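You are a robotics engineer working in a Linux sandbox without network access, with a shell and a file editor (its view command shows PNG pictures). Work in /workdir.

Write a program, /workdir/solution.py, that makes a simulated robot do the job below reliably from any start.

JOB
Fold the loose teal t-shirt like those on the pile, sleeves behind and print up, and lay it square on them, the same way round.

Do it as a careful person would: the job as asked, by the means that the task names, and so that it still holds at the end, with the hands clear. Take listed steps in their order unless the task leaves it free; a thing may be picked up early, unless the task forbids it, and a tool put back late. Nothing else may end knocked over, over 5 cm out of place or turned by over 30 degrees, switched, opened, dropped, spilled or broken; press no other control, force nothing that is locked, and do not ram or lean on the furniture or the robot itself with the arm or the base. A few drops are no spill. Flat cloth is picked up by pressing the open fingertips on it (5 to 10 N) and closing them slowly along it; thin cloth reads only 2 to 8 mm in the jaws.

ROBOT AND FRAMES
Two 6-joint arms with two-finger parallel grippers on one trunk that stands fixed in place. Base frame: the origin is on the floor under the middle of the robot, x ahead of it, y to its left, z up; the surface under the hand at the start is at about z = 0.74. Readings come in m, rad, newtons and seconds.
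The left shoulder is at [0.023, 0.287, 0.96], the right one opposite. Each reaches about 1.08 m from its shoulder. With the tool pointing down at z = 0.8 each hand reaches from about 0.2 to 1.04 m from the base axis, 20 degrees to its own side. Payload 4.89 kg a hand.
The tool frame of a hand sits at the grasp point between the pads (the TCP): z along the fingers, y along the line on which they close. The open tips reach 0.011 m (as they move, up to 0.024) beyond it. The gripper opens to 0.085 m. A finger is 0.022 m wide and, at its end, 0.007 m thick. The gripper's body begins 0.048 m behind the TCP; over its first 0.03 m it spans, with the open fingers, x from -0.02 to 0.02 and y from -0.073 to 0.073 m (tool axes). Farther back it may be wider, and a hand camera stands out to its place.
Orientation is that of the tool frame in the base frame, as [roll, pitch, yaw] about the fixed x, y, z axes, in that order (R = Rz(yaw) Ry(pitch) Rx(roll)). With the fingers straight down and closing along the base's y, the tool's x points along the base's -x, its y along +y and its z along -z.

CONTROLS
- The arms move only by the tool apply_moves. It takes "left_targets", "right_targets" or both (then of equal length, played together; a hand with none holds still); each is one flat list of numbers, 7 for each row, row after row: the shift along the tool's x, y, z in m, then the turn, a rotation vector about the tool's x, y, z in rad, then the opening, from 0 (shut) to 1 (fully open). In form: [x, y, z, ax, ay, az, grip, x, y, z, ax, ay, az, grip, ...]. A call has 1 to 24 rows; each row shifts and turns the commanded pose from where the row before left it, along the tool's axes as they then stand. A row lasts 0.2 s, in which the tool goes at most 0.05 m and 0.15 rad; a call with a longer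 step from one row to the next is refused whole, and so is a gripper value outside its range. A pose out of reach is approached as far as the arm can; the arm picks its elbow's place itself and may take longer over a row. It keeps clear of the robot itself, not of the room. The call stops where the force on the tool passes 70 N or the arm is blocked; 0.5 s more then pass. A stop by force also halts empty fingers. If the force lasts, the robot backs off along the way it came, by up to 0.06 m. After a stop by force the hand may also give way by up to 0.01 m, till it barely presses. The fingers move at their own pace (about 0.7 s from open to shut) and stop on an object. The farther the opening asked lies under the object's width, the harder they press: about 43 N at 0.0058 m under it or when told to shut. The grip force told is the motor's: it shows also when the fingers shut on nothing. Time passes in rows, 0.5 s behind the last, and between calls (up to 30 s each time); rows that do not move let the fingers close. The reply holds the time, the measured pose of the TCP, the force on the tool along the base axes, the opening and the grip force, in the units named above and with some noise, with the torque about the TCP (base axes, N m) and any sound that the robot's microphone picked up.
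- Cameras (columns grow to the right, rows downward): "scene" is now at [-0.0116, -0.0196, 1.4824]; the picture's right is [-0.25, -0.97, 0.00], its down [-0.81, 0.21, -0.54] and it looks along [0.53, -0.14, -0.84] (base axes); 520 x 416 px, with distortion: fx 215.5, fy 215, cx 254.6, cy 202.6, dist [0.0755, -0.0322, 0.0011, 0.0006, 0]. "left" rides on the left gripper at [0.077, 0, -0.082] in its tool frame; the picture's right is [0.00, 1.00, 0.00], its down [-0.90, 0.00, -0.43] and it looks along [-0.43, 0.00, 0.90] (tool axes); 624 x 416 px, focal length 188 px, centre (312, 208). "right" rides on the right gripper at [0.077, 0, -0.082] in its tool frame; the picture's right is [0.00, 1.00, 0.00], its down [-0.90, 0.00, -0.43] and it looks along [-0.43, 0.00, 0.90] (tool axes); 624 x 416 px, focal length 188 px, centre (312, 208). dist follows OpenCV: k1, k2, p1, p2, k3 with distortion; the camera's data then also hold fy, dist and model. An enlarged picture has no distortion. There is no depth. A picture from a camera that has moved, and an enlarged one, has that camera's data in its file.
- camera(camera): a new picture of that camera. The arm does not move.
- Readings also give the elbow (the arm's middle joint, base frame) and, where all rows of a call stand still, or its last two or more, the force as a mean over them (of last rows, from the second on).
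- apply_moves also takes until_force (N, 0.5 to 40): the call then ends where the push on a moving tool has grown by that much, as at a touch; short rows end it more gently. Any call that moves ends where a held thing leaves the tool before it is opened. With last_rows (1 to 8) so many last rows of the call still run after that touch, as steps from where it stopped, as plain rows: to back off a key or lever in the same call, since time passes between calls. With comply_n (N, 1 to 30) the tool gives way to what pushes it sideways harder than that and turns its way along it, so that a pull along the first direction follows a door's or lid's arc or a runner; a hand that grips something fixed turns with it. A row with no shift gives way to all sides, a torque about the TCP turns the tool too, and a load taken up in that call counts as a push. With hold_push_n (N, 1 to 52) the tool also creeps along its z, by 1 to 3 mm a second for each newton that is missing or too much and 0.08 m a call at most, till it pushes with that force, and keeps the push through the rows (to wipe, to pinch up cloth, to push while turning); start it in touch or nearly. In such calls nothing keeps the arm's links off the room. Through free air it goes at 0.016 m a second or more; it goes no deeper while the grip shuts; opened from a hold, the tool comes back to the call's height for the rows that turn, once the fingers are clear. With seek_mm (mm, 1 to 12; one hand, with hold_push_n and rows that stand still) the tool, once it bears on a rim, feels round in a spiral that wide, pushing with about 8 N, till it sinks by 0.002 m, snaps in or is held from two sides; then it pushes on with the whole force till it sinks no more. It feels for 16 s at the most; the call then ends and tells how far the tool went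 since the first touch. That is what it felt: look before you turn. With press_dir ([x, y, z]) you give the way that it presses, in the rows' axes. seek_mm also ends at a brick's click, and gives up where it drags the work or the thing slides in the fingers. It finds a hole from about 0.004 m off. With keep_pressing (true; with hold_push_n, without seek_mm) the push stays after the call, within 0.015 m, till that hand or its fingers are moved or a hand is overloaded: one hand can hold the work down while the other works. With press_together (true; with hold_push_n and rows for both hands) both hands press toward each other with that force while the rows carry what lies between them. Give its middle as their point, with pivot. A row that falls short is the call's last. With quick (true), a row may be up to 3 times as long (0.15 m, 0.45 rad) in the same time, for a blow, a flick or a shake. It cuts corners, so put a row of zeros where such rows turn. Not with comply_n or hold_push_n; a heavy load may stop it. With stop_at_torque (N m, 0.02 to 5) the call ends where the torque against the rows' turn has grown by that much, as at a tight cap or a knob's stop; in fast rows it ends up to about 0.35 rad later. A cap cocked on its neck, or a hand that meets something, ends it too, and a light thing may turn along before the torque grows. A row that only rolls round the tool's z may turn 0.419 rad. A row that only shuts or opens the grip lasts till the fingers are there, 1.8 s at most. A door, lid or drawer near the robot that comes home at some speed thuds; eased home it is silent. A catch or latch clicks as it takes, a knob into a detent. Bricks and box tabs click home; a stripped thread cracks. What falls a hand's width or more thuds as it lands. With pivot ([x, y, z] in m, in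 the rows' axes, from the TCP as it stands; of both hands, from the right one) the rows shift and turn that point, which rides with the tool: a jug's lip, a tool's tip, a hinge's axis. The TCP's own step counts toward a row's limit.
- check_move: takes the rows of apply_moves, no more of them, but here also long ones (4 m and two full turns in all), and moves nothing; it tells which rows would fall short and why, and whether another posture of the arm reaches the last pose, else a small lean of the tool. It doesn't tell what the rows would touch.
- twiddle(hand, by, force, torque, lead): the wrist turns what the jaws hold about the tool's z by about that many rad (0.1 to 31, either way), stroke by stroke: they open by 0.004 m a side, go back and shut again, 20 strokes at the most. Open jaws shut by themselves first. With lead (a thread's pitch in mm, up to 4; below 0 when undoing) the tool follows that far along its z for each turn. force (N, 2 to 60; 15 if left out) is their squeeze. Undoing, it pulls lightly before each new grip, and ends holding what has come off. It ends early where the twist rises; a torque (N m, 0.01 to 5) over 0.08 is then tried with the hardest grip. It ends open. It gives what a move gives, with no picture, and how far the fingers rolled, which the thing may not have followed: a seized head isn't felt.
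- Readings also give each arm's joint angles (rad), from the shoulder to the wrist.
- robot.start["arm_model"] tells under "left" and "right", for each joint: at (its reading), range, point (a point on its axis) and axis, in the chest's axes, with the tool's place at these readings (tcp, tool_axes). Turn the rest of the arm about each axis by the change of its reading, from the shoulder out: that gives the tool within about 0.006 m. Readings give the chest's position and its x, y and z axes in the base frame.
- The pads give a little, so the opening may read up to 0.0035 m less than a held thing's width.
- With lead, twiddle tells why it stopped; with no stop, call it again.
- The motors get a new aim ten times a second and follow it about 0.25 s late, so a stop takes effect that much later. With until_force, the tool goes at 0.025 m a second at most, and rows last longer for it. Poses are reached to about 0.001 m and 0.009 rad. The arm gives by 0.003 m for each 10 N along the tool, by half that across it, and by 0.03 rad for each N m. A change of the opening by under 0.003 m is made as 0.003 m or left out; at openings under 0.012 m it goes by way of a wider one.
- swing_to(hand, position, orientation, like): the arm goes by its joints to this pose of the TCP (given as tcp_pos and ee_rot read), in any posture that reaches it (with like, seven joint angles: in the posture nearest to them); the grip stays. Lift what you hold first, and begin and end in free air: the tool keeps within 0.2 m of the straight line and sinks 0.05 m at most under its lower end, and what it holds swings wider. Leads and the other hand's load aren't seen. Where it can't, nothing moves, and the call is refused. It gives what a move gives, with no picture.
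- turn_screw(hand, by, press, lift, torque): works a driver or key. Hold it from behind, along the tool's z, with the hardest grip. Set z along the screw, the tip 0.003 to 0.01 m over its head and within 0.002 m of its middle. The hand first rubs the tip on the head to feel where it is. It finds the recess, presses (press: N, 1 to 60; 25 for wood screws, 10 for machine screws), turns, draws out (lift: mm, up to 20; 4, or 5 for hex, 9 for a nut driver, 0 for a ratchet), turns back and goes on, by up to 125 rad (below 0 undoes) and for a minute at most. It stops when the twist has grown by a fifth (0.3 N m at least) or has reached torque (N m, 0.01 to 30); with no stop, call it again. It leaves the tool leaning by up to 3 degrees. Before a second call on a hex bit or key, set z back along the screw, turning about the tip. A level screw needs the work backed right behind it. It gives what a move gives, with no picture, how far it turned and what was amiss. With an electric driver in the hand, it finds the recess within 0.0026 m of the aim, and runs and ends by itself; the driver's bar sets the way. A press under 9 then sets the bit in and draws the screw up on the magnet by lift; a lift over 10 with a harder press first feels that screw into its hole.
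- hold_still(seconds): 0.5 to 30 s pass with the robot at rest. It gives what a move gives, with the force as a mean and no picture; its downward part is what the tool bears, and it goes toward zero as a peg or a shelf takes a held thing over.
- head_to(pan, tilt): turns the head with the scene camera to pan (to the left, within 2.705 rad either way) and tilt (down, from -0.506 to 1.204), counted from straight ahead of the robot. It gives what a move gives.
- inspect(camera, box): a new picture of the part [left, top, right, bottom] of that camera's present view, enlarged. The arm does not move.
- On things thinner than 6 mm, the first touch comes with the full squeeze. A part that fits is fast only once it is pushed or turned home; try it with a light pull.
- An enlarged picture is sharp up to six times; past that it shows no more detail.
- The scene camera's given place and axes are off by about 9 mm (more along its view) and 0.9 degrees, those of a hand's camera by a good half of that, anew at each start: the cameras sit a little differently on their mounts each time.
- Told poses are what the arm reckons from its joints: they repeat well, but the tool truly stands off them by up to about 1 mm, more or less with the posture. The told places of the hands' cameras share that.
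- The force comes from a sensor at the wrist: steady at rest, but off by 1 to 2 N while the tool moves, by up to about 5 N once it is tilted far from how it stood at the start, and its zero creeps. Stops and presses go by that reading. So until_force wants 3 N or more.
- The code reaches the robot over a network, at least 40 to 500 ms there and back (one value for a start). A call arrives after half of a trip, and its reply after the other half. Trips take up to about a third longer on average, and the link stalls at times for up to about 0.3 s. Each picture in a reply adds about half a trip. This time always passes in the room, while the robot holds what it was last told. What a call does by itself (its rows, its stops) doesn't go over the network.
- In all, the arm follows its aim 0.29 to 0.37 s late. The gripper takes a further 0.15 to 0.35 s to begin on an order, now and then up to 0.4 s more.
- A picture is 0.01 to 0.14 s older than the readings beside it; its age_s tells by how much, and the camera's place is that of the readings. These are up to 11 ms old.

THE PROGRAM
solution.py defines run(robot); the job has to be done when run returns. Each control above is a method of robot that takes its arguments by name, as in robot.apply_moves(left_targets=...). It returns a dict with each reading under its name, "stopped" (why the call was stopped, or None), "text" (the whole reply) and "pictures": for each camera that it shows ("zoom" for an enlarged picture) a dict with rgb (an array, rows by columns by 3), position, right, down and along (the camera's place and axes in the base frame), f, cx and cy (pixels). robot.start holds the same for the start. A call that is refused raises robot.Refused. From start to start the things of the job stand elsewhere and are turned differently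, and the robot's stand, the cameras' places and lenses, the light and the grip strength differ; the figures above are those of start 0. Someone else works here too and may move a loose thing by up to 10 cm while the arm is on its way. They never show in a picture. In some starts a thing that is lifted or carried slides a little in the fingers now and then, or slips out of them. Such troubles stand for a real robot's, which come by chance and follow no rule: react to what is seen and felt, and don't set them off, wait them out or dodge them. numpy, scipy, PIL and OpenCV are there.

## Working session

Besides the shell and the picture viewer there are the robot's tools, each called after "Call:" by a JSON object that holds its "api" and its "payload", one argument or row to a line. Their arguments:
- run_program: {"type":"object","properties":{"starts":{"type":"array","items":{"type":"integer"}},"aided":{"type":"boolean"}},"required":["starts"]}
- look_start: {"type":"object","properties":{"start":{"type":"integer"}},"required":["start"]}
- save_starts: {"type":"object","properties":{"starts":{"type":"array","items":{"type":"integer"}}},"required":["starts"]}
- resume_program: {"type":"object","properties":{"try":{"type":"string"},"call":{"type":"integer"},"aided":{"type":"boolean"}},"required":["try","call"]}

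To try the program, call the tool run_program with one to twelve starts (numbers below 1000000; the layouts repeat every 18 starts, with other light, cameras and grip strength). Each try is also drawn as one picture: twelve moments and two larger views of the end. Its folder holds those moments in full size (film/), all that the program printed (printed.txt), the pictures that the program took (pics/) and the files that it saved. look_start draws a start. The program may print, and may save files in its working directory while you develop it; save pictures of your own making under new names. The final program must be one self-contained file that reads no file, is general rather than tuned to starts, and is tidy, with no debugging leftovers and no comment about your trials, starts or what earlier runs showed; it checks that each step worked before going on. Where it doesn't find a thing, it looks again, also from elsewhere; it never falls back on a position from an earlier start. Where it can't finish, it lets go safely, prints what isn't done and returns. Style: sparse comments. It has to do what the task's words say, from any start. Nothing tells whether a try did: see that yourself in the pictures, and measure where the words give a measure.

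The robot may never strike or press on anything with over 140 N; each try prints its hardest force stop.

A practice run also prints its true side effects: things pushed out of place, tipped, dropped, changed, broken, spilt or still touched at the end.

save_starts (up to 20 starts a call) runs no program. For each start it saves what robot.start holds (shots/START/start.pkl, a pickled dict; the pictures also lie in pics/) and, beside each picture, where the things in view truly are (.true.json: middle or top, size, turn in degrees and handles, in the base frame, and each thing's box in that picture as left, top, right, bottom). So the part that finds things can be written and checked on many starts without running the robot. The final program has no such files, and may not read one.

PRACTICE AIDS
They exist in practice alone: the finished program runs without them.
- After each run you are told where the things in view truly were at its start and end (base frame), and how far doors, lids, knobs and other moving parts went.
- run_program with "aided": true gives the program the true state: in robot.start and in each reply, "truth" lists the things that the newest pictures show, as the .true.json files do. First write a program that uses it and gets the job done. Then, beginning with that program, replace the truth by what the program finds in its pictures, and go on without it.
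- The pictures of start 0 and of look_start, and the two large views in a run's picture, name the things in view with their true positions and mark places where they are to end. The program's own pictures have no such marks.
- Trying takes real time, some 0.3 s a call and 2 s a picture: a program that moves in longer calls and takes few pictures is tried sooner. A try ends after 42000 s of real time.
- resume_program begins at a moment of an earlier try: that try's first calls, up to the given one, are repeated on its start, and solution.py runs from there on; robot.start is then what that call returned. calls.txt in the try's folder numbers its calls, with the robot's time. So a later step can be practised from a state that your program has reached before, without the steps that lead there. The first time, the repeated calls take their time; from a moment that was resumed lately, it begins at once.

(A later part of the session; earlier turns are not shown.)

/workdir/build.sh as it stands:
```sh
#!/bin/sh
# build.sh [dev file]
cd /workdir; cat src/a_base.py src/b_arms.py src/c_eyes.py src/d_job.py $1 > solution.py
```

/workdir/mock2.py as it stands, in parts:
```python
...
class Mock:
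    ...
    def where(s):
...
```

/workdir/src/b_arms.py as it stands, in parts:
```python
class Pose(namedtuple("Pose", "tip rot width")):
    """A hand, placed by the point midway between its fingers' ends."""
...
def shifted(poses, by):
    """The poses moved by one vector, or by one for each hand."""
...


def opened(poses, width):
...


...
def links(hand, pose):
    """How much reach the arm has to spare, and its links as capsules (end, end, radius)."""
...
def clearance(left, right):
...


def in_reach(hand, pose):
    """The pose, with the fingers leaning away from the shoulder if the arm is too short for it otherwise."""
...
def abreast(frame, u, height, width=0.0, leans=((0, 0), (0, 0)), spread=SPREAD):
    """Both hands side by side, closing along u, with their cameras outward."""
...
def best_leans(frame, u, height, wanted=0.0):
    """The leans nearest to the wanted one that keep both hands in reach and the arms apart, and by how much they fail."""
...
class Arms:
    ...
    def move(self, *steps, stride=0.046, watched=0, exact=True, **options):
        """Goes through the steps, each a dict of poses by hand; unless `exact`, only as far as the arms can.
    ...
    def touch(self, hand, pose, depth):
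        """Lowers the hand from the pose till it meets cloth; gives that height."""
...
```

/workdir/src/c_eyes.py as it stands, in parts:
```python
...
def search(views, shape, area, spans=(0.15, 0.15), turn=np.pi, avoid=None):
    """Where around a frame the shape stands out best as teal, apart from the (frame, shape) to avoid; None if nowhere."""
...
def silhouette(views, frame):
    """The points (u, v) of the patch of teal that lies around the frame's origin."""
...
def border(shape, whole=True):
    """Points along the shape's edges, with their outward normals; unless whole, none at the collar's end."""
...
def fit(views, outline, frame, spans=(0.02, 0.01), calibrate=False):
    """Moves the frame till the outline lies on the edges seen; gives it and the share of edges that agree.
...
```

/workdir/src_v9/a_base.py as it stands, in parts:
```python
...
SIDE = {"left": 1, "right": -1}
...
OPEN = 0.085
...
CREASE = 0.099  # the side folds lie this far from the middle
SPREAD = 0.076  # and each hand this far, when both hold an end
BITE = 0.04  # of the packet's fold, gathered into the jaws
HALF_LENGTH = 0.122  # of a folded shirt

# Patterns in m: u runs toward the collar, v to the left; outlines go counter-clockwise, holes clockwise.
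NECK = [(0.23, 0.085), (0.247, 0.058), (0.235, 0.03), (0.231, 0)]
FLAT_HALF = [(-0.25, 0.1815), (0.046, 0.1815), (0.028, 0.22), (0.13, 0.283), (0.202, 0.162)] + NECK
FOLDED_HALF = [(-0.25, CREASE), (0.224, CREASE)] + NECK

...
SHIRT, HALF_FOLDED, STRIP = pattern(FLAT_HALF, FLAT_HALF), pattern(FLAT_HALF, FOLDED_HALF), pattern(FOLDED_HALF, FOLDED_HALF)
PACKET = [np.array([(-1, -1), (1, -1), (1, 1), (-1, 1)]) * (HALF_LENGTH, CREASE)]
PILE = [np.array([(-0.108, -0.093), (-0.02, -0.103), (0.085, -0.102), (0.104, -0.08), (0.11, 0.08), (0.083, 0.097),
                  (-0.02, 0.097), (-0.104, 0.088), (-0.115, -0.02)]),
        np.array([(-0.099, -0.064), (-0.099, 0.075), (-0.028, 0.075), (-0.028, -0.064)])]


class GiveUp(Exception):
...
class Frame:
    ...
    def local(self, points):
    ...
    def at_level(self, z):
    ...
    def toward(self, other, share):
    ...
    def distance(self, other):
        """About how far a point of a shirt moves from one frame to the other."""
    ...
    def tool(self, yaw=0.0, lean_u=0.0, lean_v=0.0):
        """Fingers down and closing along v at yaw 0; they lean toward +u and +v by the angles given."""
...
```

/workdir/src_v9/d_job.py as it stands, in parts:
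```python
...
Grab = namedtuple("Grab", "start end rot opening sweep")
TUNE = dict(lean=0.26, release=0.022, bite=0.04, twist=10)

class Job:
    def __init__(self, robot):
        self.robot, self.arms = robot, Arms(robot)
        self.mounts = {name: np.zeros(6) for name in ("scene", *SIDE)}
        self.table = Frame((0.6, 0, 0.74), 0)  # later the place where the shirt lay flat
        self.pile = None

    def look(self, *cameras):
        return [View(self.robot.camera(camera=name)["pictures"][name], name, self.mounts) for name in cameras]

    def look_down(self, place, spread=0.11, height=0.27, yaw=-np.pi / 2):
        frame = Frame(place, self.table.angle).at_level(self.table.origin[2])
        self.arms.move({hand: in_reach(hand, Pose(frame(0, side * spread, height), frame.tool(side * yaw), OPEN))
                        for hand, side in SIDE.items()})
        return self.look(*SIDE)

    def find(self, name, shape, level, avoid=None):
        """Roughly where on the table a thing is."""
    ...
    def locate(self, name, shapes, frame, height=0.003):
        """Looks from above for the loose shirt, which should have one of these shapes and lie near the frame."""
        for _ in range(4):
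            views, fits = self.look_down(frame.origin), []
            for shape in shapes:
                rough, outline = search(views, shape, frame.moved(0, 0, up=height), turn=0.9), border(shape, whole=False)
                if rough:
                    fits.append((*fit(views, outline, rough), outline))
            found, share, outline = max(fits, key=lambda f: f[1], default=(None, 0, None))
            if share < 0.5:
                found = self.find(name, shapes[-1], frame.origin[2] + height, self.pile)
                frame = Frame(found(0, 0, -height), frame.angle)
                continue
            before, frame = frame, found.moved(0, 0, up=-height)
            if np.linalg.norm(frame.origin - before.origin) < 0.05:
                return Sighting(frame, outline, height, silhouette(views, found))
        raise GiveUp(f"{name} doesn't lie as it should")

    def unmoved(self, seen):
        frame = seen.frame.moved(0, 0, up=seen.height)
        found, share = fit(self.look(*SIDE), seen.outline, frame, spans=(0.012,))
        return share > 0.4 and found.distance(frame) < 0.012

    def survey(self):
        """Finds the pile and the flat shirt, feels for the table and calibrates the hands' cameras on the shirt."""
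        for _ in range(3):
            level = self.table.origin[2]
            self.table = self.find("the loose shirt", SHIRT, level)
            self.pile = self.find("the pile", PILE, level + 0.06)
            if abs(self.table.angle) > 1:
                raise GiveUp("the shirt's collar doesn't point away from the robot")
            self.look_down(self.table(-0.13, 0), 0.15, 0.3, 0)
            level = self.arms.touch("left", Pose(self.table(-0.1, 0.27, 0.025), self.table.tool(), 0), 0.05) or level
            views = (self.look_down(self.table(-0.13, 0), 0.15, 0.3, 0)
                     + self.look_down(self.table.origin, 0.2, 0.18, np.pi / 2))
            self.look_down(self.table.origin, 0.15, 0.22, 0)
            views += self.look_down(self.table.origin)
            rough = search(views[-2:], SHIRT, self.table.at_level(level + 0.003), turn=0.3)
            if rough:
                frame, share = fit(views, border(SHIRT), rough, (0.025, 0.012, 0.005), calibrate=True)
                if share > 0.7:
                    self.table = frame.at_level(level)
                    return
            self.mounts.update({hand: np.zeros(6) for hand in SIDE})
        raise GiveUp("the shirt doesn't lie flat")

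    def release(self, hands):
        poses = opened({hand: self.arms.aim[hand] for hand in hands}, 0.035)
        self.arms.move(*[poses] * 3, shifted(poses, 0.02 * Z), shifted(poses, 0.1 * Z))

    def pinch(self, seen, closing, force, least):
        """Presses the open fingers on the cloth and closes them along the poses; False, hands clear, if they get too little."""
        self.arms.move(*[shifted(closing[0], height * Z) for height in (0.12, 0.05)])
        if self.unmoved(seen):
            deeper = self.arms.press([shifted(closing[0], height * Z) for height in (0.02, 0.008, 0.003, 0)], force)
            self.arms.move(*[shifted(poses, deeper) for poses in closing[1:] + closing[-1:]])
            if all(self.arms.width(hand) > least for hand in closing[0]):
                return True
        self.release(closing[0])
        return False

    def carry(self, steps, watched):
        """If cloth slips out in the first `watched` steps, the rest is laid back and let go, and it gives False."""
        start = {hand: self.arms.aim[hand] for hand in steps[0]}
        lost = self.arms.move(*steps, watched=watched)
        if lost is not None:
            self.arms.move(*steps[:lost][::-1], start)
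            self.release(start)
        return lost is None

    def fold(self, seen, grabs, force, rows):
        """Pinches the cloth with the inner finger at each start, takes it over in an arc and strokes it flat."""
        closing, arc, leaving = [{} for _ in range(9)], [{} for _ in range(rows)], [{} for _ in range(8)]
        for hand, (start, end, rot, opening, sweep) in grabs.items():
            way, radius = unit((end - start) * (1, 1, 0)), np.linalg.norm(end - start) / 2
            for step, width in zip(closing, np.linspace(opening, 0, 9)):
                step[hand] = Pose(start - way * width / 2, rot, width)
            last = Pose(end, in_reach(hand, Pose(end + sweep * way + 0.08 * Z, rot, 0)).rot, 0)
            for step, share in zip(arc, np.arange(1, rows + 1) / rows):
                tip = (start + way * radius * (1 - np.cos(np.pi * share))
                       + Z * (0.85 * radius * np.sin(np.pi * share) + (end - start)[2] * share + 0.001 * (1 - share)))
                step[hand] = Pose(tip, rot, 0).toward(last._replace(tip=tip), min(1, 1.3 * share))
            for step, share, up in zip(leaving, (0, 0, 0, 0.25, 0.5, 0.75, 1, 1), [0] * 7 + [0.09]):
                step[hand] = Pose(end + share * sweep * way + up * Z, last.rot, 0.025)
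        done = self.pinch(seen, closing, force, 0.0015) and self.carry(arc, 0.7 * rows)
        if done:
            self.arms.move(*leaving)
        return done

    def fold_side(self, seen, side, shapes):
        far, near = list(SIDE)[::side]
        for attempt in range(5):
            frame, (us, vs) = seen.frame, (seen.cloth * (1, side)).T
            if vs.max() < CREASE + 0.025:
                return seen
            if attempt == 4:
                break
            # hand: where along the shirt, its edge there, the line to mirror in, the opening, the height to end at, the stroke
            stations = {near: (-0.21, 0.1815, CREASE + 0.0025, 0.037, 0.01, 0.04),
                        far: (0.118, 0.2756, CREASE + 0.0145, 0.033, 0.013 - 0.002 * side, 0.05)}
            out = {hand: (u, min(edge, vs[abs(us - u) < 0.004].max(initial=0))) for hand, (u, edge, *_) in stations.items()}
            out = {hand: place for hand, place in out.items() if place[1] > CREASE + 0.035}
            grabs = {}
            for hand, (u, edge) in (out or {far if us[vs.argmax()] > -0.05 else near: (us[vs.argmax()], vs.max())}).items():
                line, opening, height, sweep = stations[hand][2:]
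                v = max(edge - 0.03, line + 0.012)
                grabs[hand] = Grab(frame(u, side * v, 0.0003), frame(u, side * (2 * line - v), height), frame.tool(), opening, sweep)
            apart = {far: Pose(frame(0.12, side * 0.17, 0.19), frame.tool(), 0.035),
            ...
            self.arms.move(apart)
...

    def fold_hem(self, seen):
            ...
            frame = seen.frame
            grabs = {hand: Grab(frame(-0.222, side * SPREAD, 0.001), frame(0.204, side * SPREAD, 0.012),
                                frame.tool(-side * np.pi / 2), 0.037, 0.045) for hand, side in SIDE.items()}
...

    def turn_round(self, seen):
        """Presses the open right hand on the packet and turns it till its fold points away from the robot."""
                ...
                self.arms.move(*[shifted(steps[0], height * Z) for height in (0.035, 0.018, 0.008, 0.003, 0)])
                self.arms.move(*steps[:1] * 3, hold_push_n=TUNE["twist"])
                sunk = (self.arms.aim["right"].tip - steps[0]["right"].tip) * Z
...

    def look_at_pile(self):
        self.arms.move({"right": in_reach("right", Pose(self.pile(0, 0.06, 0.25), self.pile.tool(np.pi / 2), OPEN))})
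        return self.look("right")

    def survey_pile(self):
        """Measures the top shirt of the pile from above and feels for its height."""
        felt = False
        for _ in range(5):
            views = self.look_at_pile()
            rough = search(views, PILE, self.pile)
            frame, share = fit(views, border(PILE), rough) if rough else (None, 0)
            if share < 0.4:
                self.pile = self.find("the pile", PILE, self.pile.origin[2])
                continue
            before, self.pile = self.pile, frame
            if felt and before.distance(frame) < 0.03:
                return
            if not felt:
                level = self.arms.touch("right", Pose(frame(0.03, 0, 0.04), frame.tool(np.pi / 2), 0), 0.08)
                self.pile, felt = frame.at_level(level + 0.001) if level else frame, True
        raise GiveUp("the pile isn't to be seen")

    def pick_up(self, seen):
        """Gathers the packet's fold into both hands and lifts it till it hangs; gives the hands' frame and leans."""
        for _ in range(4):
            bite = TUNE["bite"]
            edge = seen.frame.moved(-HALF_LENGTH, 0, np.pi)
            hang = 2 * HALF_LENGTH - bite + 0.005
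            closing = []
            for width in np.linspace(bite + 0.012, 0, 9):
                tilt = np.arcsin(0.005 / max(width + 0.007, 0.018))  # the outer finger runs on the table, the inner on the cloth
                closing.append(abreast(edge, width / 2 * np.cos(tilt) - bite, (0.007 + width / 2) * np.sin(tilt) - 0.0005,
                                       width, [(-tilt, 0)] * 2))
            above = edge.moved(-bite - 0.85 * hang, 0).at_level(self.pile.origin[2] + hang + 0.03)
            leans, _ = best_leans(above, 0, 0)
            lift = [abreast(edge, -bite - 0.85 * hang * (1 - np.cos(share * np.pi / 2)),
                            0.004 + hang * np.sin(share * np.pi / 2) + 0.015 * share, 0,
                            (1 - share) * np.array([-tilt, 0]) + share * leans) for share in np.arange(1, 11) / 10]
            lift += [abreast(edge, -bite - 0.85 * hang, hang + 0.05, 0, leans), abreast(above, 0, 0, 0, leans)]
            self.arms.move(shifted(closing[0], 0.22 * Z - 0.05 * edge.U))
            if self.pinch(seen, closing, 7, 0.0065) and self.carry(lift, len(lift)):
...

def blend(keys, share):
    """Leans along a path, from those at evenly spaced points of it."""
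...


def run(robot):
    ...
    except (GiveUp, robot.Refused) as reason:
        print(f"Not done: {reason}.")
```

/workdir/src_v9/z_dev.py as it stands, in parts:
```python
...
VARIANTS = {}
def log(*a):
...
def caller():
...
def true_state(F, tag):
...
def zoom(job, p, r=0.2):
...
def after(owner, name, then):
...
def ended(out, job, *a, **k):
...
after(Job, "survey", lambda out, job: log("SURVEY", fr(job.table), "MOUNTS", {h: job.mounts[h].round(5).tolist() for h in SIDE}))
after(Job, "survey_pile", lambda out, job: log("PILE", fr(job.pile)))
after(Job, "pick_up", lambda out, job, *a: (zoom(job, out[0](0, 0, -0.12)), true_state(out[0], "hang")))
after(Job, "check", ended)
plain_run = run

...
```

Call:
{"api": "run_program", "payload": {
  "starts": [101,113,4,9],
  "aided": true
}}

```text
start 101: the program ran to its end; ended at 39 s after 20 calls; force stops 0; side effects: none; picture: runs/011_start101/film.png
truly, at the start (base frame, m): teal recital t-shirt middle [0.548, 0.122, 0.742], its own corners (two of the hem, then the upper outer ends) [[0.366, -0.138, 0.742], [0.242, 0.205, 0.743], [0.574, 0.423, 0.743], [0.761, -0.093, 0.743]], the middle of its top edge [0.759, 0.198, 0.742], 100% lying open; folded recital t-shirt middle [0.423, -0.293, 0.792], turned -73.0 degrees; folded recital t-shirt middle [0.43, -0.295, 0.771], turned -72.0 degrees; folded recital t-shirt middle [0.433, -0.285, 0.75], turned -75.0 degrees
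truly, at the end (base frame, m): teal recital t-shirt middle [0.548, 0.122, 0.742], its own corners (two of the hem, then the upper outer ends) [[0.366, -0.138, 0.742], [0.242, 0.205, 0.742], [0.574, 0.423, 0.742], [0.761, -0.093, 0.742]], the middle of its top edge [0.759, 0.198, 0.742], 100% lying open; folded recital t-shirt middle [0.423, -0.293, 0.792], turned -73.0 degrees; folded recital t-shirt middle [0.43, -0.295, 0.771], turned -72.0 degrees; folded recital t-shirt middle [0.433, -0.285, 0.75], turned -75.0 degrees

start 113: the program ran to its end; ended at 33 s after 20 calls; force stops 0; side effects: none; picture: runs/011_start113/film.png
truly, at the start (base frame, m): teal recital t-shirt middle [0.606, -0.091, 0.742], its own corners (two of the hem, then the upper outer ends) [[0.369, -0.302, 0.742], [0.327, 0.06, 0.743], [0.7, 0.196, 0.743], [0.764, -0.349, 0.743]], the middle of its top edge [0.828, -0.065, 0.742], 100% lying open; folded recital t-shirt middle [0.464, -0.593, 0.792], turned -80.0 degrees; folded recital t-shirt middle [0.471, -0.593, 0.771], turned -79.0 degrees; folded recital t-shirt middle [0.475, -0.586, 0.75], turned -82.0 degrees
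truly, at the end (base frame, m): teal recital t-shirt middle [0.606, -0.091, 0.742], its own corners (two of the hem, then the upper outer ends) [[0.369, -0.302, 0.742], [0.327, 0.06, 0.742], [0.7, 0.197, 0.742], [0.764, -0.349, 0.742]], the middle of its top edge [0.828, -0.065, 0.742], 100% lying open; folded recital t-shirt middle [0.464, -0.593, 0.792], turned -80.0 degrees; folded recital t-shirt middle [0.471, -0.593, 0.771], turned -79.0 degrees; folded recital t-shirt middle [0.475, -0.586, 0.75], turned -82.0 degrees

start 4: the program ran to its end; ended at 36 s after 20 calls; force stops 0; side effects: none; picture: runs/011_start4/film.png
truly, at the start (base frame, m): teal recital t-shirt middle [0.599, 0.026, 0.742], its own corners (two of the hem, then the upper outer ends) [[0.34, -0.157, 0.742], [0.339, 0.208, 0.743], [0.725, 0.301, 0.743], [0.726, -0.248, 0.743]], the middle of its top edge [0.823, 0.026, 0.742], 100% lying open; folded recital t-shirt middle [0.519, -0.468, 0.792], turned -93.0 degrees; folded recital t-shirt middle [0.521, -0.476, 0.771], turned -92.0 degrees; folded recital t-shirt middle [0.527, -0.472, 0.75], turned -94.0 degrees
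truly, at the end (base frame, m): teal recital t-shirt middle [0.599, 0.026, 0.742], its own corners (two of the hem, then the upper outer ends) [[0.34, -0.157, 0.742], [0.339, 0.208, 0.742], [0.725, 0.301, 0.742], [0.726, -0.248, 0.742]], the middle of its top edge [0.823, 0.026, 0.742], 100% lying open; folded recital t-shirt middle [0.519, -0.468, 0.792], turned -93.0 degrees

start 9: the program ran to its end; ended at 36 s after 20 calls; force stops 0; side effects: none; picture: runs/011_start9/film.png
truly, at the start (base frame, m): teal recital t-shirt middle [0.577, 0.083, 0.742], its own corners (two of the hem, then the upper outer ends) [[0.305, -0.08, 0.742], [0.331, 0.284, 0.743], [0.723, 0.348, 0.743], [0.684, -0.199, 0.743]], the middle of its top edge [0.8, 0.067, 0.742], 100% lying open; folded recital t-shirt middle [0.486, -0.416, 0.792], turned -108.0 degrees; folded recital t-shirt middle [0.486, -0.427, 0.771], turned -107.0 degrees; folded recital t-shirt middle [0.493, -0.421, 0.75], turned -110.0 degrees
truly, at the end (base frame, m): teal recital t-shirt middle [0.577, 0.083, 0.742], its own corners (two of the hem, then the upper outer ends) [[0.305, -0.08, 0.742], [0.331, 0.284, 0.742], [0.723, 0.348, 0.742], [0.684, -0.2, 0.742]], the middle of its top edge [0.8, 0.067, 0.742], 100% lying open
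```

```bash
cd /workdir; for s in 101 113 4 9; do grep -E "TOUCH|PILE" runs/011_start$s/log.txt | tr '\n' ' '; echo; done; grep -E "touch" runs/011_start4/log.txt | cut -c1-150
```

```text
PILE found [0.4115, -0.3145, 0.8, 0.3084] TOUCH 0.035 0.7422038137123785 TOUCH 0.035 0.7424038137123785 TOUCH 0.035 0.7421039825394329 TOUCH 0.0 0.7421575002612181 TOUCH 0.0 0.7419572771032186 
PILE found [0.4475, -0.5605, 0.8, 0.2084] TOUCH 0.035 0.7420038137123784 TOUCH 0.035 0.7419038137123785 TOUCH 0.035 0.7420038137123784 TOUCH 0.0 0.7416579165821785 TOUCH 0.0 0.7414573039199112 
PILE found [0.4835, -0.4405, 0.8, 0.0084] TOUCH 0.035 0.7425039194451375 TOUCH 0.035 0.742504079564216 TOUCH 0.035 0.7425038937720344 TOUCH 0.0 0.7421573852714274 TOUCH 0.0 0.7421574711707866 
PILE found [0.4895, -0.3985, 0.8, -0.3416] TOUCH 0.035 0.7424039686143193 TOUCH 0.035 0.7425041074140952 TOUCH 0.035 0.7422039194451375 TOUCH 0.0 0.741857500261218 TOUCH 0.0 0.7418575838866157 
  6 t=6.8 touch | l z=0.7885 F=[-1.2, 0.1, 0.4] w=0.0355 
  7 t=10.5 touch | l z=0.766 F=[-0.8, 0.4, 1.0] w=0.0355 stopped in row 15 (left hand): the force on the tool changed by as much as was asked; the com
  8 t=11.7 touch | l z=0.7883 F=[-0.1, 0.8, -0.5] w=0.0355 
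  9 t=12.8 touch | l z=0.7875 F=[-1.0, 0.0, 0.8] w=0.0355 
  10 t=16.4 touch | l z=0.766 F=[-0.2, 0.6, 1.6] w=0.0355 stopped in row 14 (left hand): the force on the tool changed by as much as was asked; the co
  11 t=17.5 touch | l z=0.787 F=[-0.1, -0.1, 0.0] w=0.0355 
  12 t=18.9 touch | l z=0.7872 F=[-0.9, -0.2, -0.3] w=0.0355 
  13 t=22.5 touch | l z=0.766 F=[-1.0, 0.0, 2.2] w=0.0355 stopped in row 14 (left hand): the force on the tool changed by as much as was asked; the co
  14 t=23.6 touch | l z=0.7881 F=[-0.6, 0.3, 0.2] w=0.0355 
  15 t=25.4 touch | l z=0.7894 F=[-0.3, 0.3, -0.3] w=0.0 
  16 t=29.1 touch | l z=0.7667 F=[-0.4, -0.2, 0.8] w=0.0 stopped in row 14 (left hand): the force on the tool changed by as much as was asked; the com
  17 t=30.2 touch | l z=0.7898 F=[-0.3, 0.1, 0.3] w=0.0 
  18 t=31.4 touch | l z=0.7878 F=[-0.9, 0.2, 0.4] w=0.0 
  19 t=35.0 touch | l z=0.7667 F=[-0.3, 0.1, 2.0] w=0.0 stopped in row 14 (left hand): the force on the tool changed by as much as was asked; the comm
  20 t=36.1 touch | l z=0.7879 F=[0.4, 0.2, -0.5] w=0.0 
```

```bash
cd /workdir; python - <<'E'
def sub(f,a,b):
    s=open(f).read(); assert s.count(a)==1,(f,a,s.count(a)); open(f,'w').write(s.replace(a,b))
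f='src/a_base.py'
sub(f,'''        np.array([(-0.099, -0.064), (-0.099, 0.075), (-0.028, 0.075), (-0.028, -0.064)])]
''','''        np.array([(-0.099, -0.064), (-0.099, 0.075), (-0.028, 0.075), (-0.028, -0.064)])]
PRINT = [np.array([(-0.094, -0.071), (-0.094, 0.071), (-0.022, 0.071), (-0.022, -0.071)])]
''')
sub(f,"FOLDED_HALF = [(-0.25, CREASE), (0.224, CREASE)]","FOLDED_HALF = [(-0.25, CREASE - 0.004), (0.224, CREASE)]")
f='src/d_job.py'
sub(f,"TUNE = dict(lean=0.26, release=0.022, bite=0.04, twist=10)","TUNE = dict(taper=0.008, land=0.04, stroke=0.015)")
sub(f,'''        self.pile = None

''','''        self.pile = None
        self.way = []  # of the hands since they took hold of the cloth

''')
sub(f,'''                        for hand, side in SIDE.items()})
        return self.look(*SIDE)''','''                        for hand, side in SIDE.items()}, exact=False)
        return self.look(*SIDE)''')
sub(f,"frame.origin[2] + height, self.pile)","frame.origin[2] + height, (self.pile, PILE))")
sub(f,'''        found, share = fit(self.look(*SIDE), seen.outline, frame, spans=(0.012,))
        return share > 0.4 and found.distance(frame) < 0.012''','''        found, share = fit(self.look(*SIDE), seen.outline, frame, spans=(0.014,))
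        return share > 0.4 and found.distance(frame) < 0.015''')
sub(f,'''self.find("the pile", PILE, level + 0.06)''','''self.find("the pile", PILE, level + 0.06, (self.table, SHIRT))''')
sub(f,'''            level = self.arms.touch("left", Pose(self.table(-0.1, 0.27, 0.025), self.table.tool(), 0), 0.05) or level
''','''            felt = self.arms.touch("left", Pose(self.table(-0.13, 0.07, 0.025), self.table.tool(), 0.035), 0.046)
            level = felt - 0.0022 if felt else level
''')
sub(f,'''        self.arms.move(*[poses] * 3, shifted(poses, 0.02 * Z), shifted(poses, 0.1 * Z))
''','''        self.arms.move(*[poses] * 3, shifted(poses, 0.02 * Z), shifted(poses, 0.1 * Z), exact=False)
        self.way = []

    def put_back(self):
        """Lays what the hands hold back where it came from and lifts them clear."""
        if self.way:
            self.arms.move(*self.way[:0:-1], shifted(self.way[0], 0.005 * Z), exact=False)
        self.release(self.way[0] if self.way else SIDE)
''')
sub(f,'''                return True
        self.release(closing[0])''','''                self.way = [{hand: self.arms.aim[hand] for hand in closing[0]}]
                return True
        self.release(closing[0])''')
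sub(f,'''        """If cloth slips out in the first `watched` steps, the rest is laid back and let go, and it gives False."""
        start = {hand: self.arms.aim[hand] for hand in steps[0]}
        lost = self.arms.move(*steps, watched=watched)
        if lost is not None:
            self.arms.move(*steps[:lost][::-1], start)
            self.release(start)
        return lost is None
''','''        """If cloth slips out in the first `watched` steps, the rest is put back, and it gives False."""
        lost = self.arms.move(*steps, watched=watched)
        self.way += steps[:lost]
        held = lost is None and (watched < len(steps) or all(self.arms.width(hand) > 0.002 for hand in steps[0]))
        if not held:
            self.put_back()
        return held
''')
sub(f,'''        if done:
            self.arms.move(*leaving)
''','''        if done:
            self.way = []
            self.arms.move(*leaving)
''')
sub(f,"(-0.21, 0.1815, CREASE + 0.0025, 0.037, 0.01, 0.04)",'(-0.21, 0.1815, CREASE + 0.0025 - TUNE["taper"], 0.037, 0.01, 0.04)')
sub(f,"frame(0.204, side * SPREAD, 0.012)",'frame(0.204, side * SPREAD, TUNE["stroke"])')
s=open(f).read()
s=s.replace('TUNE["twist"]','10')
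a=s.index("    def look_at_pile"); b=s.index("def blend")
s=s[:a]+'''    def look_at_pile(self):
        pose = Pose(self.pile(0, 0.06, 0.25), self.pile.tool(np.pi / 2), OPEN)
        self.arms.move({"right": in_reach("right", pose)}, exact=False)
        return self.look("right")

    def survey_pile(self, seen):
        """Measures the top shirt of the pile from above and feels for its height."""
        felt, loose = None, (seen.frame, PACKET)
        for _ in range(5):
            views = self.look_at_pile()
            rough = search(views, PILE, self.pile, avoid=loose)
            frame, share = fit(views, border(PILE), rough) if rough else (None, 0)
            if share < 0.4:
                self.pile = self.find("the pile", PILE, self.pile.origin[2], loose)
                continue
            before, self.pile = self.pile, frame
            if felt and before.distance(frame) < 0.03:
                if abs(frame.angle) > 1.2:
                    raise GiveUp("the collars on the pile don't point away from the robot")
                return
            if not felt:
                felt = self.arms.touch("right", Pose(frame(0.03, 0, 0.04), frame.tool(np.pi / 2), 0), 0.08)
                self.pile = frame.at_level(felt + 0.001) if felt else frame
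        raise GiveUp("the pile isn't to be seen")

    def pile_unmoved(self):
        """Looks past the hanging packet; if the pile lies elsewhere now, it notes where."""
        views, outline = self.look(*SIDE), border(PILE)
        found, share = fit(views, outline, self.pile, spans=(0.012,))
        if share > 0.5 and found.distance(self.pile) < 0.012:
            return True
        rough = search(views, PILE, self.pile, turn=0.6)
        found, better = fit(views, outline, rough) if rough else (None, 0)
        if better < max(0.5, share) or found.distance(self.pile) < 0.012:
            return True
        self.pile = found
        return False

    def pick_up(self, seen):
        """Gathers the packet's fold into both hands and lifts it till it hangs; gives the hands' frame and leans, or None."""
        edge = seen.frame.moved(-HALF_LENGTH, 0, np.pi)
        closing = []
        for width in np.linspace(BITE + 0.012, 0, 9):
            tilt = np.arcsin(0.005 / max(width + 0.007, 0.018))  # the outer finger runs on the table, the inner on the cloth
            closing.append(abreast(edge, width / 2 * np.cos(tilt) - BITE, (0.007 + width / 2) * np.sin(tilt) - 0.0005,
                                   width, [(-tilt, 0)] * 2))
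        above = edge.moved(-BITE - 0.85 * HANG, 0).at_level(self.pile.origin[2] + HANG + 0.03)
        leans, _ = best_leans(above, 0, 0)
        lift = [abreast(edge, -BITE - 0.85 * HANG * (1 - np.cos(share * np.pi / 2)),
                        0.004 + HANG * np.sin(share * np.pi / 2) + 0.015 * share, 0,
                        (1 - share) * np.array([-tilt, 0]) + share * leans) for share in np.arange(1, 11) / 10]
        lift += [abreast(edge, -BITE - 0.85 * HANG, HANG + 0.05, 0, leans), abreast(above, 0, 0, 0, leans)]
        self.arms.move(shifted(closing[0], 0.22 * Z - 0.05 * edge.U))
        return (above, leans) if self.pinch(seen, closing, 7, 0.0065) and self.carry(lift, len(lift)) else None

    def bring_over(self, here, leans):
        """Takes the hanging packet to the pile's far edge; gives how far out it hangs and the leans, or None."""
        for _ in range(4):
            for farthest in np.arange(HALF_LENGTH + TUNE["land"], 0.04, -0.01):
                there, short = best_leans(self.pile, farthest, HANG + 0.02, 0.3)
                if short < 0.004:
                    break
            over = self.pile.moved(farthest, 0, up=HANG + 0.03)
            midway, _ = best_leans(here.toward(over, 0.5), 0, 0)
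            steps = [abreast(here.toward(over, share), 0, 0, 0, blend([leans, midway, there], share))
                     for share in 0.5 - 0.5 * np.cos(np.linspace(0, np.pi, 17)[1:])]
            if not self.carry(steps, len(steps)):
                return None
            if self.pile_unmoved():
                return farthest, there
            here, leans = over, there
        raise GiveUp("the pile doesn't stay in its place")

    def lay_down(self, farthest, first):
        """Lowers the packet onto the pile toward the robot, lets go and strokes its fold flat."""
        pile, end = self.pile, BITE - HALF_LENGTH - 0.003
        midway, last, away = (best_leans(pile, u, height, 0.26)[0]
                              for u, height in ((0.035, HANG / 2 + 0.04), (end, 0.018), (end - 0.035, 0.025)))
        self.arms.move(*[abreast(pile, min(farthest, np.interp(share, (0, 1), (HALF_LENGTH + TUNE["land"], end))),
                                 np.interp(share, (0, 1), (HANG + 0.01, 0.018)) + 0.025 * np.sin(np.pi * share), 0,
                                 blend([first, midway, last], share)) for share in np.arange(15) / 14], exact=False)
        if max(pose.tip[2] for pose in self.arms.aim.values()) > pile.origin[2] + 0.06:
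            raise GiveUp("the hands can't get down to the pile")
        self.way = []
        self.arms.move(*[opened(shifted(self.arms.aim, 0.003 * Z - 0.005 * pile.U), 0.03)] * 3, exact=False)
        stroke = []
        for share in np.arange(1, 6) / 5:
            leans = blend([last, away], min(1, 1.5 * share))
            step = abreast(pile, end - 0.005 - 0.05 * share, 0.024 - 0.015 * np.sin(leans[:, 0].min()), 0.03, leans)
            if share < 0.5 or clearance(*(links(*item)[1] for item in step.items())) > 0.022:
                stroke.append(step)
        self.arms.move(*stroke, exact=False)
        clear = shifted(self.arms.aim, 0.06 * Z + 0.01 * pile.U)
        self.arms.move(clear, {"left": clear["left"]._replace(tip=pile(end + 0.03, 0.25, 0.1))},
                       {"left": in_reach("left", Pose(pile(end + 0.03, 0.4, 0.16), pile.tool(-np.pi / 2), OPEN))}, exact=False)

    def put_on_pile(self, seen):
        for _ in range(4):
            self.survey_pile(seen)
            lifted = self.pick_up(seen)
            brought = lifted and self.bring_over(*lifted)
            if brought:
                return self.lay_down(*brought)
            seen = self.turn_round(self.locate("the folded shirt", [PACKET], seen.frame, 0.012))
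        raise GiveUp("the folded shirt doesn't stay in the hands")

    def check(self):
        """Looks whether the print lies square on top of the pile, and whether cloth sticks out."""
        views, top = self.look_at_pile(), self.pile.moved(0, 0, up=0.02)
        found, share = fit(views, border(PRINT), top, (0.025, 0.01))
        if share < 0.5 or np.abs(top.local(found(*PRINT[0].T)) - PRINT[0]).max() > 0.025:
            raise GiveUp("the print doesn't lie square on the pile")
        if (np.abs(silhouette(views, top)) > (HALF_LENGTH + 0.025, CREASE + 0.033)).any():
            raise GiveUp("the shirt sticks out from the pile")

    def do(self):
        self.survey()
        seen = self.locate("the shirt", [SHIRT], self.table)
        seen = self.fold_side(seen, 1, [SHIRT, HALF_FOLDED])
        seen = self.fold_side(seen, -1, [HALF_FOLDED, STRIP])
        self.put_on_pile(self.turn_round(self.fold_hem(seen)))
        self.check()


'''+s[b:]
s=s.replace('''        print(f"Not done: {reason}.")
''','''        print(f"Not done: {reason}.")
        job.put_back()
''')
open(f,'w').write(s)
sub('src/a_base.py','''HALF_LENGTH = 0.122  # of a folded shirt
''','''HALF_LENGTH = 0.122  # of a folded shirt
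HANG = 2 * HALF_LENGTH - BITE + 0.005  # how far it hangs below the hands
''')
f='src/z_dev.py'
sub(f,'''after(Job, "survey_pile", lambda out, job: log''','''after(Job, "survey_pile", lambda out, job, *a: log''')
sub(f,'''after(Job, "pick_up", lambda out, job, *a: (zoom(job, out[0](0, 0, -0.12)), true_state(out[0], "hang")))
after(Job, "check", ended)
''','''after(Job, "pick_up", lambda out, job, *a: out and (zoom(job, out[0](0, 0, -0.12)), true_state(out[0], "hang")))
after(Job, "pile_unmoved", lambda out, job: (log("UNMOVED", out), true_state(job.pile, "over")))
plain_check = Job.check


def check(job):
    try:
        plain_check(job)
    finally:
        ended(None, job)


def moved(out, arms, *steps, **k):
    if len(steps) == 15 and "lay_down" in caller():
        job = sys._getframe(2).f_locals["self"]
        zoom(job, job.pile.origin, 0.17)
        true_state(job.pile, "laid")


Job.check = check
after(Arms, "move", moved)
''')
E
./build.sh src/z_dev.py; OMP_NUM_THREADS=1 python mock2.py 3 10 5 0 2>&1 | cut -c1-250; tail -30 log.txt | cut -c1-170
```

```text
3 !! close call:793<g:817<lay_down:704<put_on_pile:715 1 (np.float64(0.012), 'knuckle', 'upper')
3 time 130.3 calls 95 gap (np.float64(0.012), 'knuckle', 'upper') 25
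10 time 132.5 calls 95 gap (np.float64(0.018), 'knuckle', 'upper') 23
5 time 132.1 calls 95 gap (np.float64(0.024), 'w2', 'upper') 23
0 time 131.3 calls 95 gap (np.float64(0.032), 'w2', 'upper') 24
  84 pic scene put_on_pile
   leans 0.162 0.229 [[70.0, -35.0], [20.0, 0.0]] 0.062
   leans 0.152 0.229 [[60.0, -35.0], [20.0, 0.0]] 0.057
   leans 0.142 0.229 [[60.0, -35.0], [20.0, 0.0]] 0.05
   leans 0.132 0.229 [[60.0, -35.0], [20.0, 0.0]] 0.044
   leans 0.122 0.229 [[60.0, -35.0], [20.0, 0.0]] 0.037
   leans 0.112 0.229 [[60.0, -35.0], [20.0, 0.0]] 0.031
   leans 0.102 0.229 [[60.0, -35.0], [20.0, 0.0]] 0.024
   leans 0.092 0.229 [[60.0, -35.0], [20.0, 0.0]] 0.018
   leans 0.082 0.229 [[60.0, -35.0], [20.0, 0.0]] 0.012
   leans 0.072 0.229 [[60.0, -35.0], [20.0, 0.0]] 0.006
   leans 0.062 0.229 [[60.0, -35.0], [20.0, 0.0]] 0.0
   leans 0.0 0.0 [[10.0, -0.0], [0.0, 0.0]] 0.0
  85 t=119.8 carry<bring_over<put_on_pile | l z=1.0504 F=[0.0, 0.0, 0.0] w=0.008 | r z=1.0636 F=[0.0, 0.0, 0.0] w=0.008 
  86 pic left look<pile_unmoved<bring_over<put_on_pile
  87 pic right look<pile_unmoved<bring_over<put_on_pile
   fit pile_unmoved<bring_over<put_on_pile share 0.87 moved 0.002
UNMOVED True
   leans 0.035 0.144 [[50.0, -28.0], [10.0, 0.0]] 0.0
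   leans -0.085 0.018 [[20.0, -14.0], [10.0, 0.0]] 0.0
   leans -0.12 0.025 [[10.0, -14.0], [10.0, 0.0]] 0.0
  88 t=123.5 lay_down<put_on_pile | l z=0.8418 F=[0.0, 0.0, 0.0] w=0.008 | r z=0.8437 F=[0.0, 0.0, 0.0] w=0.008 
  89 pic scene lay_down<put_on_pile
  90 t=124.8 lay_down<put_on_pile | l z=0.8443 F=[0.0, 0.0, 0.0] w=0.03 | r z=0.8461 F=[0.0, 0.0, 0.0] w=0.03 
  91 t=126.5 lay_down<put_on_pile | l z=0.8457 F=[0.0, 0.0, 0.0] w=0.03 | r z=0.8465 F=[0.0, 0.0, 0.0] w=0.03 
  92 t=129.4 lay_down<put_on_pile | l z=0.9725 F=[0.0, 0.0, 0.0] w=0.085 | r z=0.9065 F=[0.0, 0.0, 0.0] w=0.03 
  93 t=131.3 look_at_pile<check<check | r z=1.0626 F=[0.0, 0.0, 0.0] w=0.085 
  94 pic right look<look_at_pile<check<check
   fit check<check share 0.92 moved 0.01
  95 pic scene check
```

```bash
cd /workdir; python - <<'E'
def sub(f,a,b):
    s=open(f).read(); assert s.count(a)==1,(f,a,s.count(a)); open(f,'w').write(s.replace(a,b))
sub('src/d_job.py','''            for farthest in np.arange(HALF_LENGTH + TUNE["land"], 0.04, -0.01):
                there, short = best_leans(self.pile, farthest, HANG + 0.02, 0.3)
                if short < 0.004:
                    break
''','''            farthest, short = HALF_LENGTH + TUNE["land"], 0
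            for _ in range(4):
                farthest -= 1.4 * short
                there, short = best_leans(self.pile, farthest, HANG + 0.02, 0.3)
                if short < 0.004:
                    break
''')
E
cat > exp/v2.py <<'E'

for n in (11, 15, 2):
    VARIANTS[n] = dict(land=0.025)
for n in (7, 8, 12):
    VARIANTS[n] = dict(land=0.055, stroke=0.018, taper=0.012)
E
./build.sh "src/z_dev.py exp/v2.py"; (OMP_NUM_THREADS=1 python mock2.py 0 1 2 7 8 9 11 12 15 > /tmp/m1.txt 2>&1 & OMP_NUM_THREADS=1 python mock2.py 4 6 13 14 16 17 21 28 18 > /tmp/m2.txt 2>&1; wait); cat /tmp/m1.txt /tmp/m2.txt | cut -c1-200; rm -f log.txt
```

```text
0 time 131.3 calls 95 gap (np.float64(0.032), 'w2', 'upper') 31
1 time 133.5 calls 95 gap (np.float64(0.024), 'w2', 'upper') 31
2 time 132.1 calls 95 gap (np.float64(0.05), 'upper', 'w3') 27
7 time 130.9 calls 95 gap (np.float64(0.024), 'w2', 'upper') 26
8 time 131.3 calls 95 gap (np.float64(0.029), 'w3', 'upper') 24
9 time 133.1 calls 95 gap (np.float64(0.036), 'upper', 'w2') 25
11 !! close call:795<g:819<lay_down:706<put_on_pile:717 3 (np.float64(0.015), 'knuckle', 'upper')
11 time 130.7 calls 95 gap (np.float64(0.015), 'knuckle', 'upper') 24
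12 time 131.1 calls 95 gap (np.float64(0.037), 'w2', 'upper') 26
15 time 130.7 calls 95 gap (np.float64(0.022), 'w2', 'upper') 29
4 time 132.7 calls 95 gap (np.float64(0.034), 'w2', 'w2') 31
6 time 133.9 calls 95 gap (np.float64(0.032), 'upper', 'w2') 30
13 !! close call:795<g:819<lay_down:706<put_on_pile:717 4 (np.float64(0.017), 'w2', 'upper')
13 time 132.3 calls 95 gap (np.float64(0.017), 'w2', 'upper') 26
14 time 134.4 calls 96 gap (np.float64(0.024), 'w2', 'upper') 25
16 time 131.9 calls 95 gap (np.float64(0.019), 'w2', 'upper') 26
17 time 131.9 calls 95 gap (np.float64(0.02), 'upper', 'w3') 28
21 !! close call:795<g:819<lay_down:706<put_on_pile:717 1 (np.float64(0.013), 'knuckle', 'upper')
21 time 130.3 calls 95 gap (np.float64(0.013), 'knuckle', 'upper') 24
28 time 132.5 calls 95 gap (np.float64(0.018), 'knuckle', 'upper') 27
18 !! close call:795<g:819<lay_down:706<put_on_pile:717 3 (np.float64(0.017), 'w2', 'upper')
18 time 131.1 calls 95 gap (np.float64(0.017), 'w2', 'upper') 27
```

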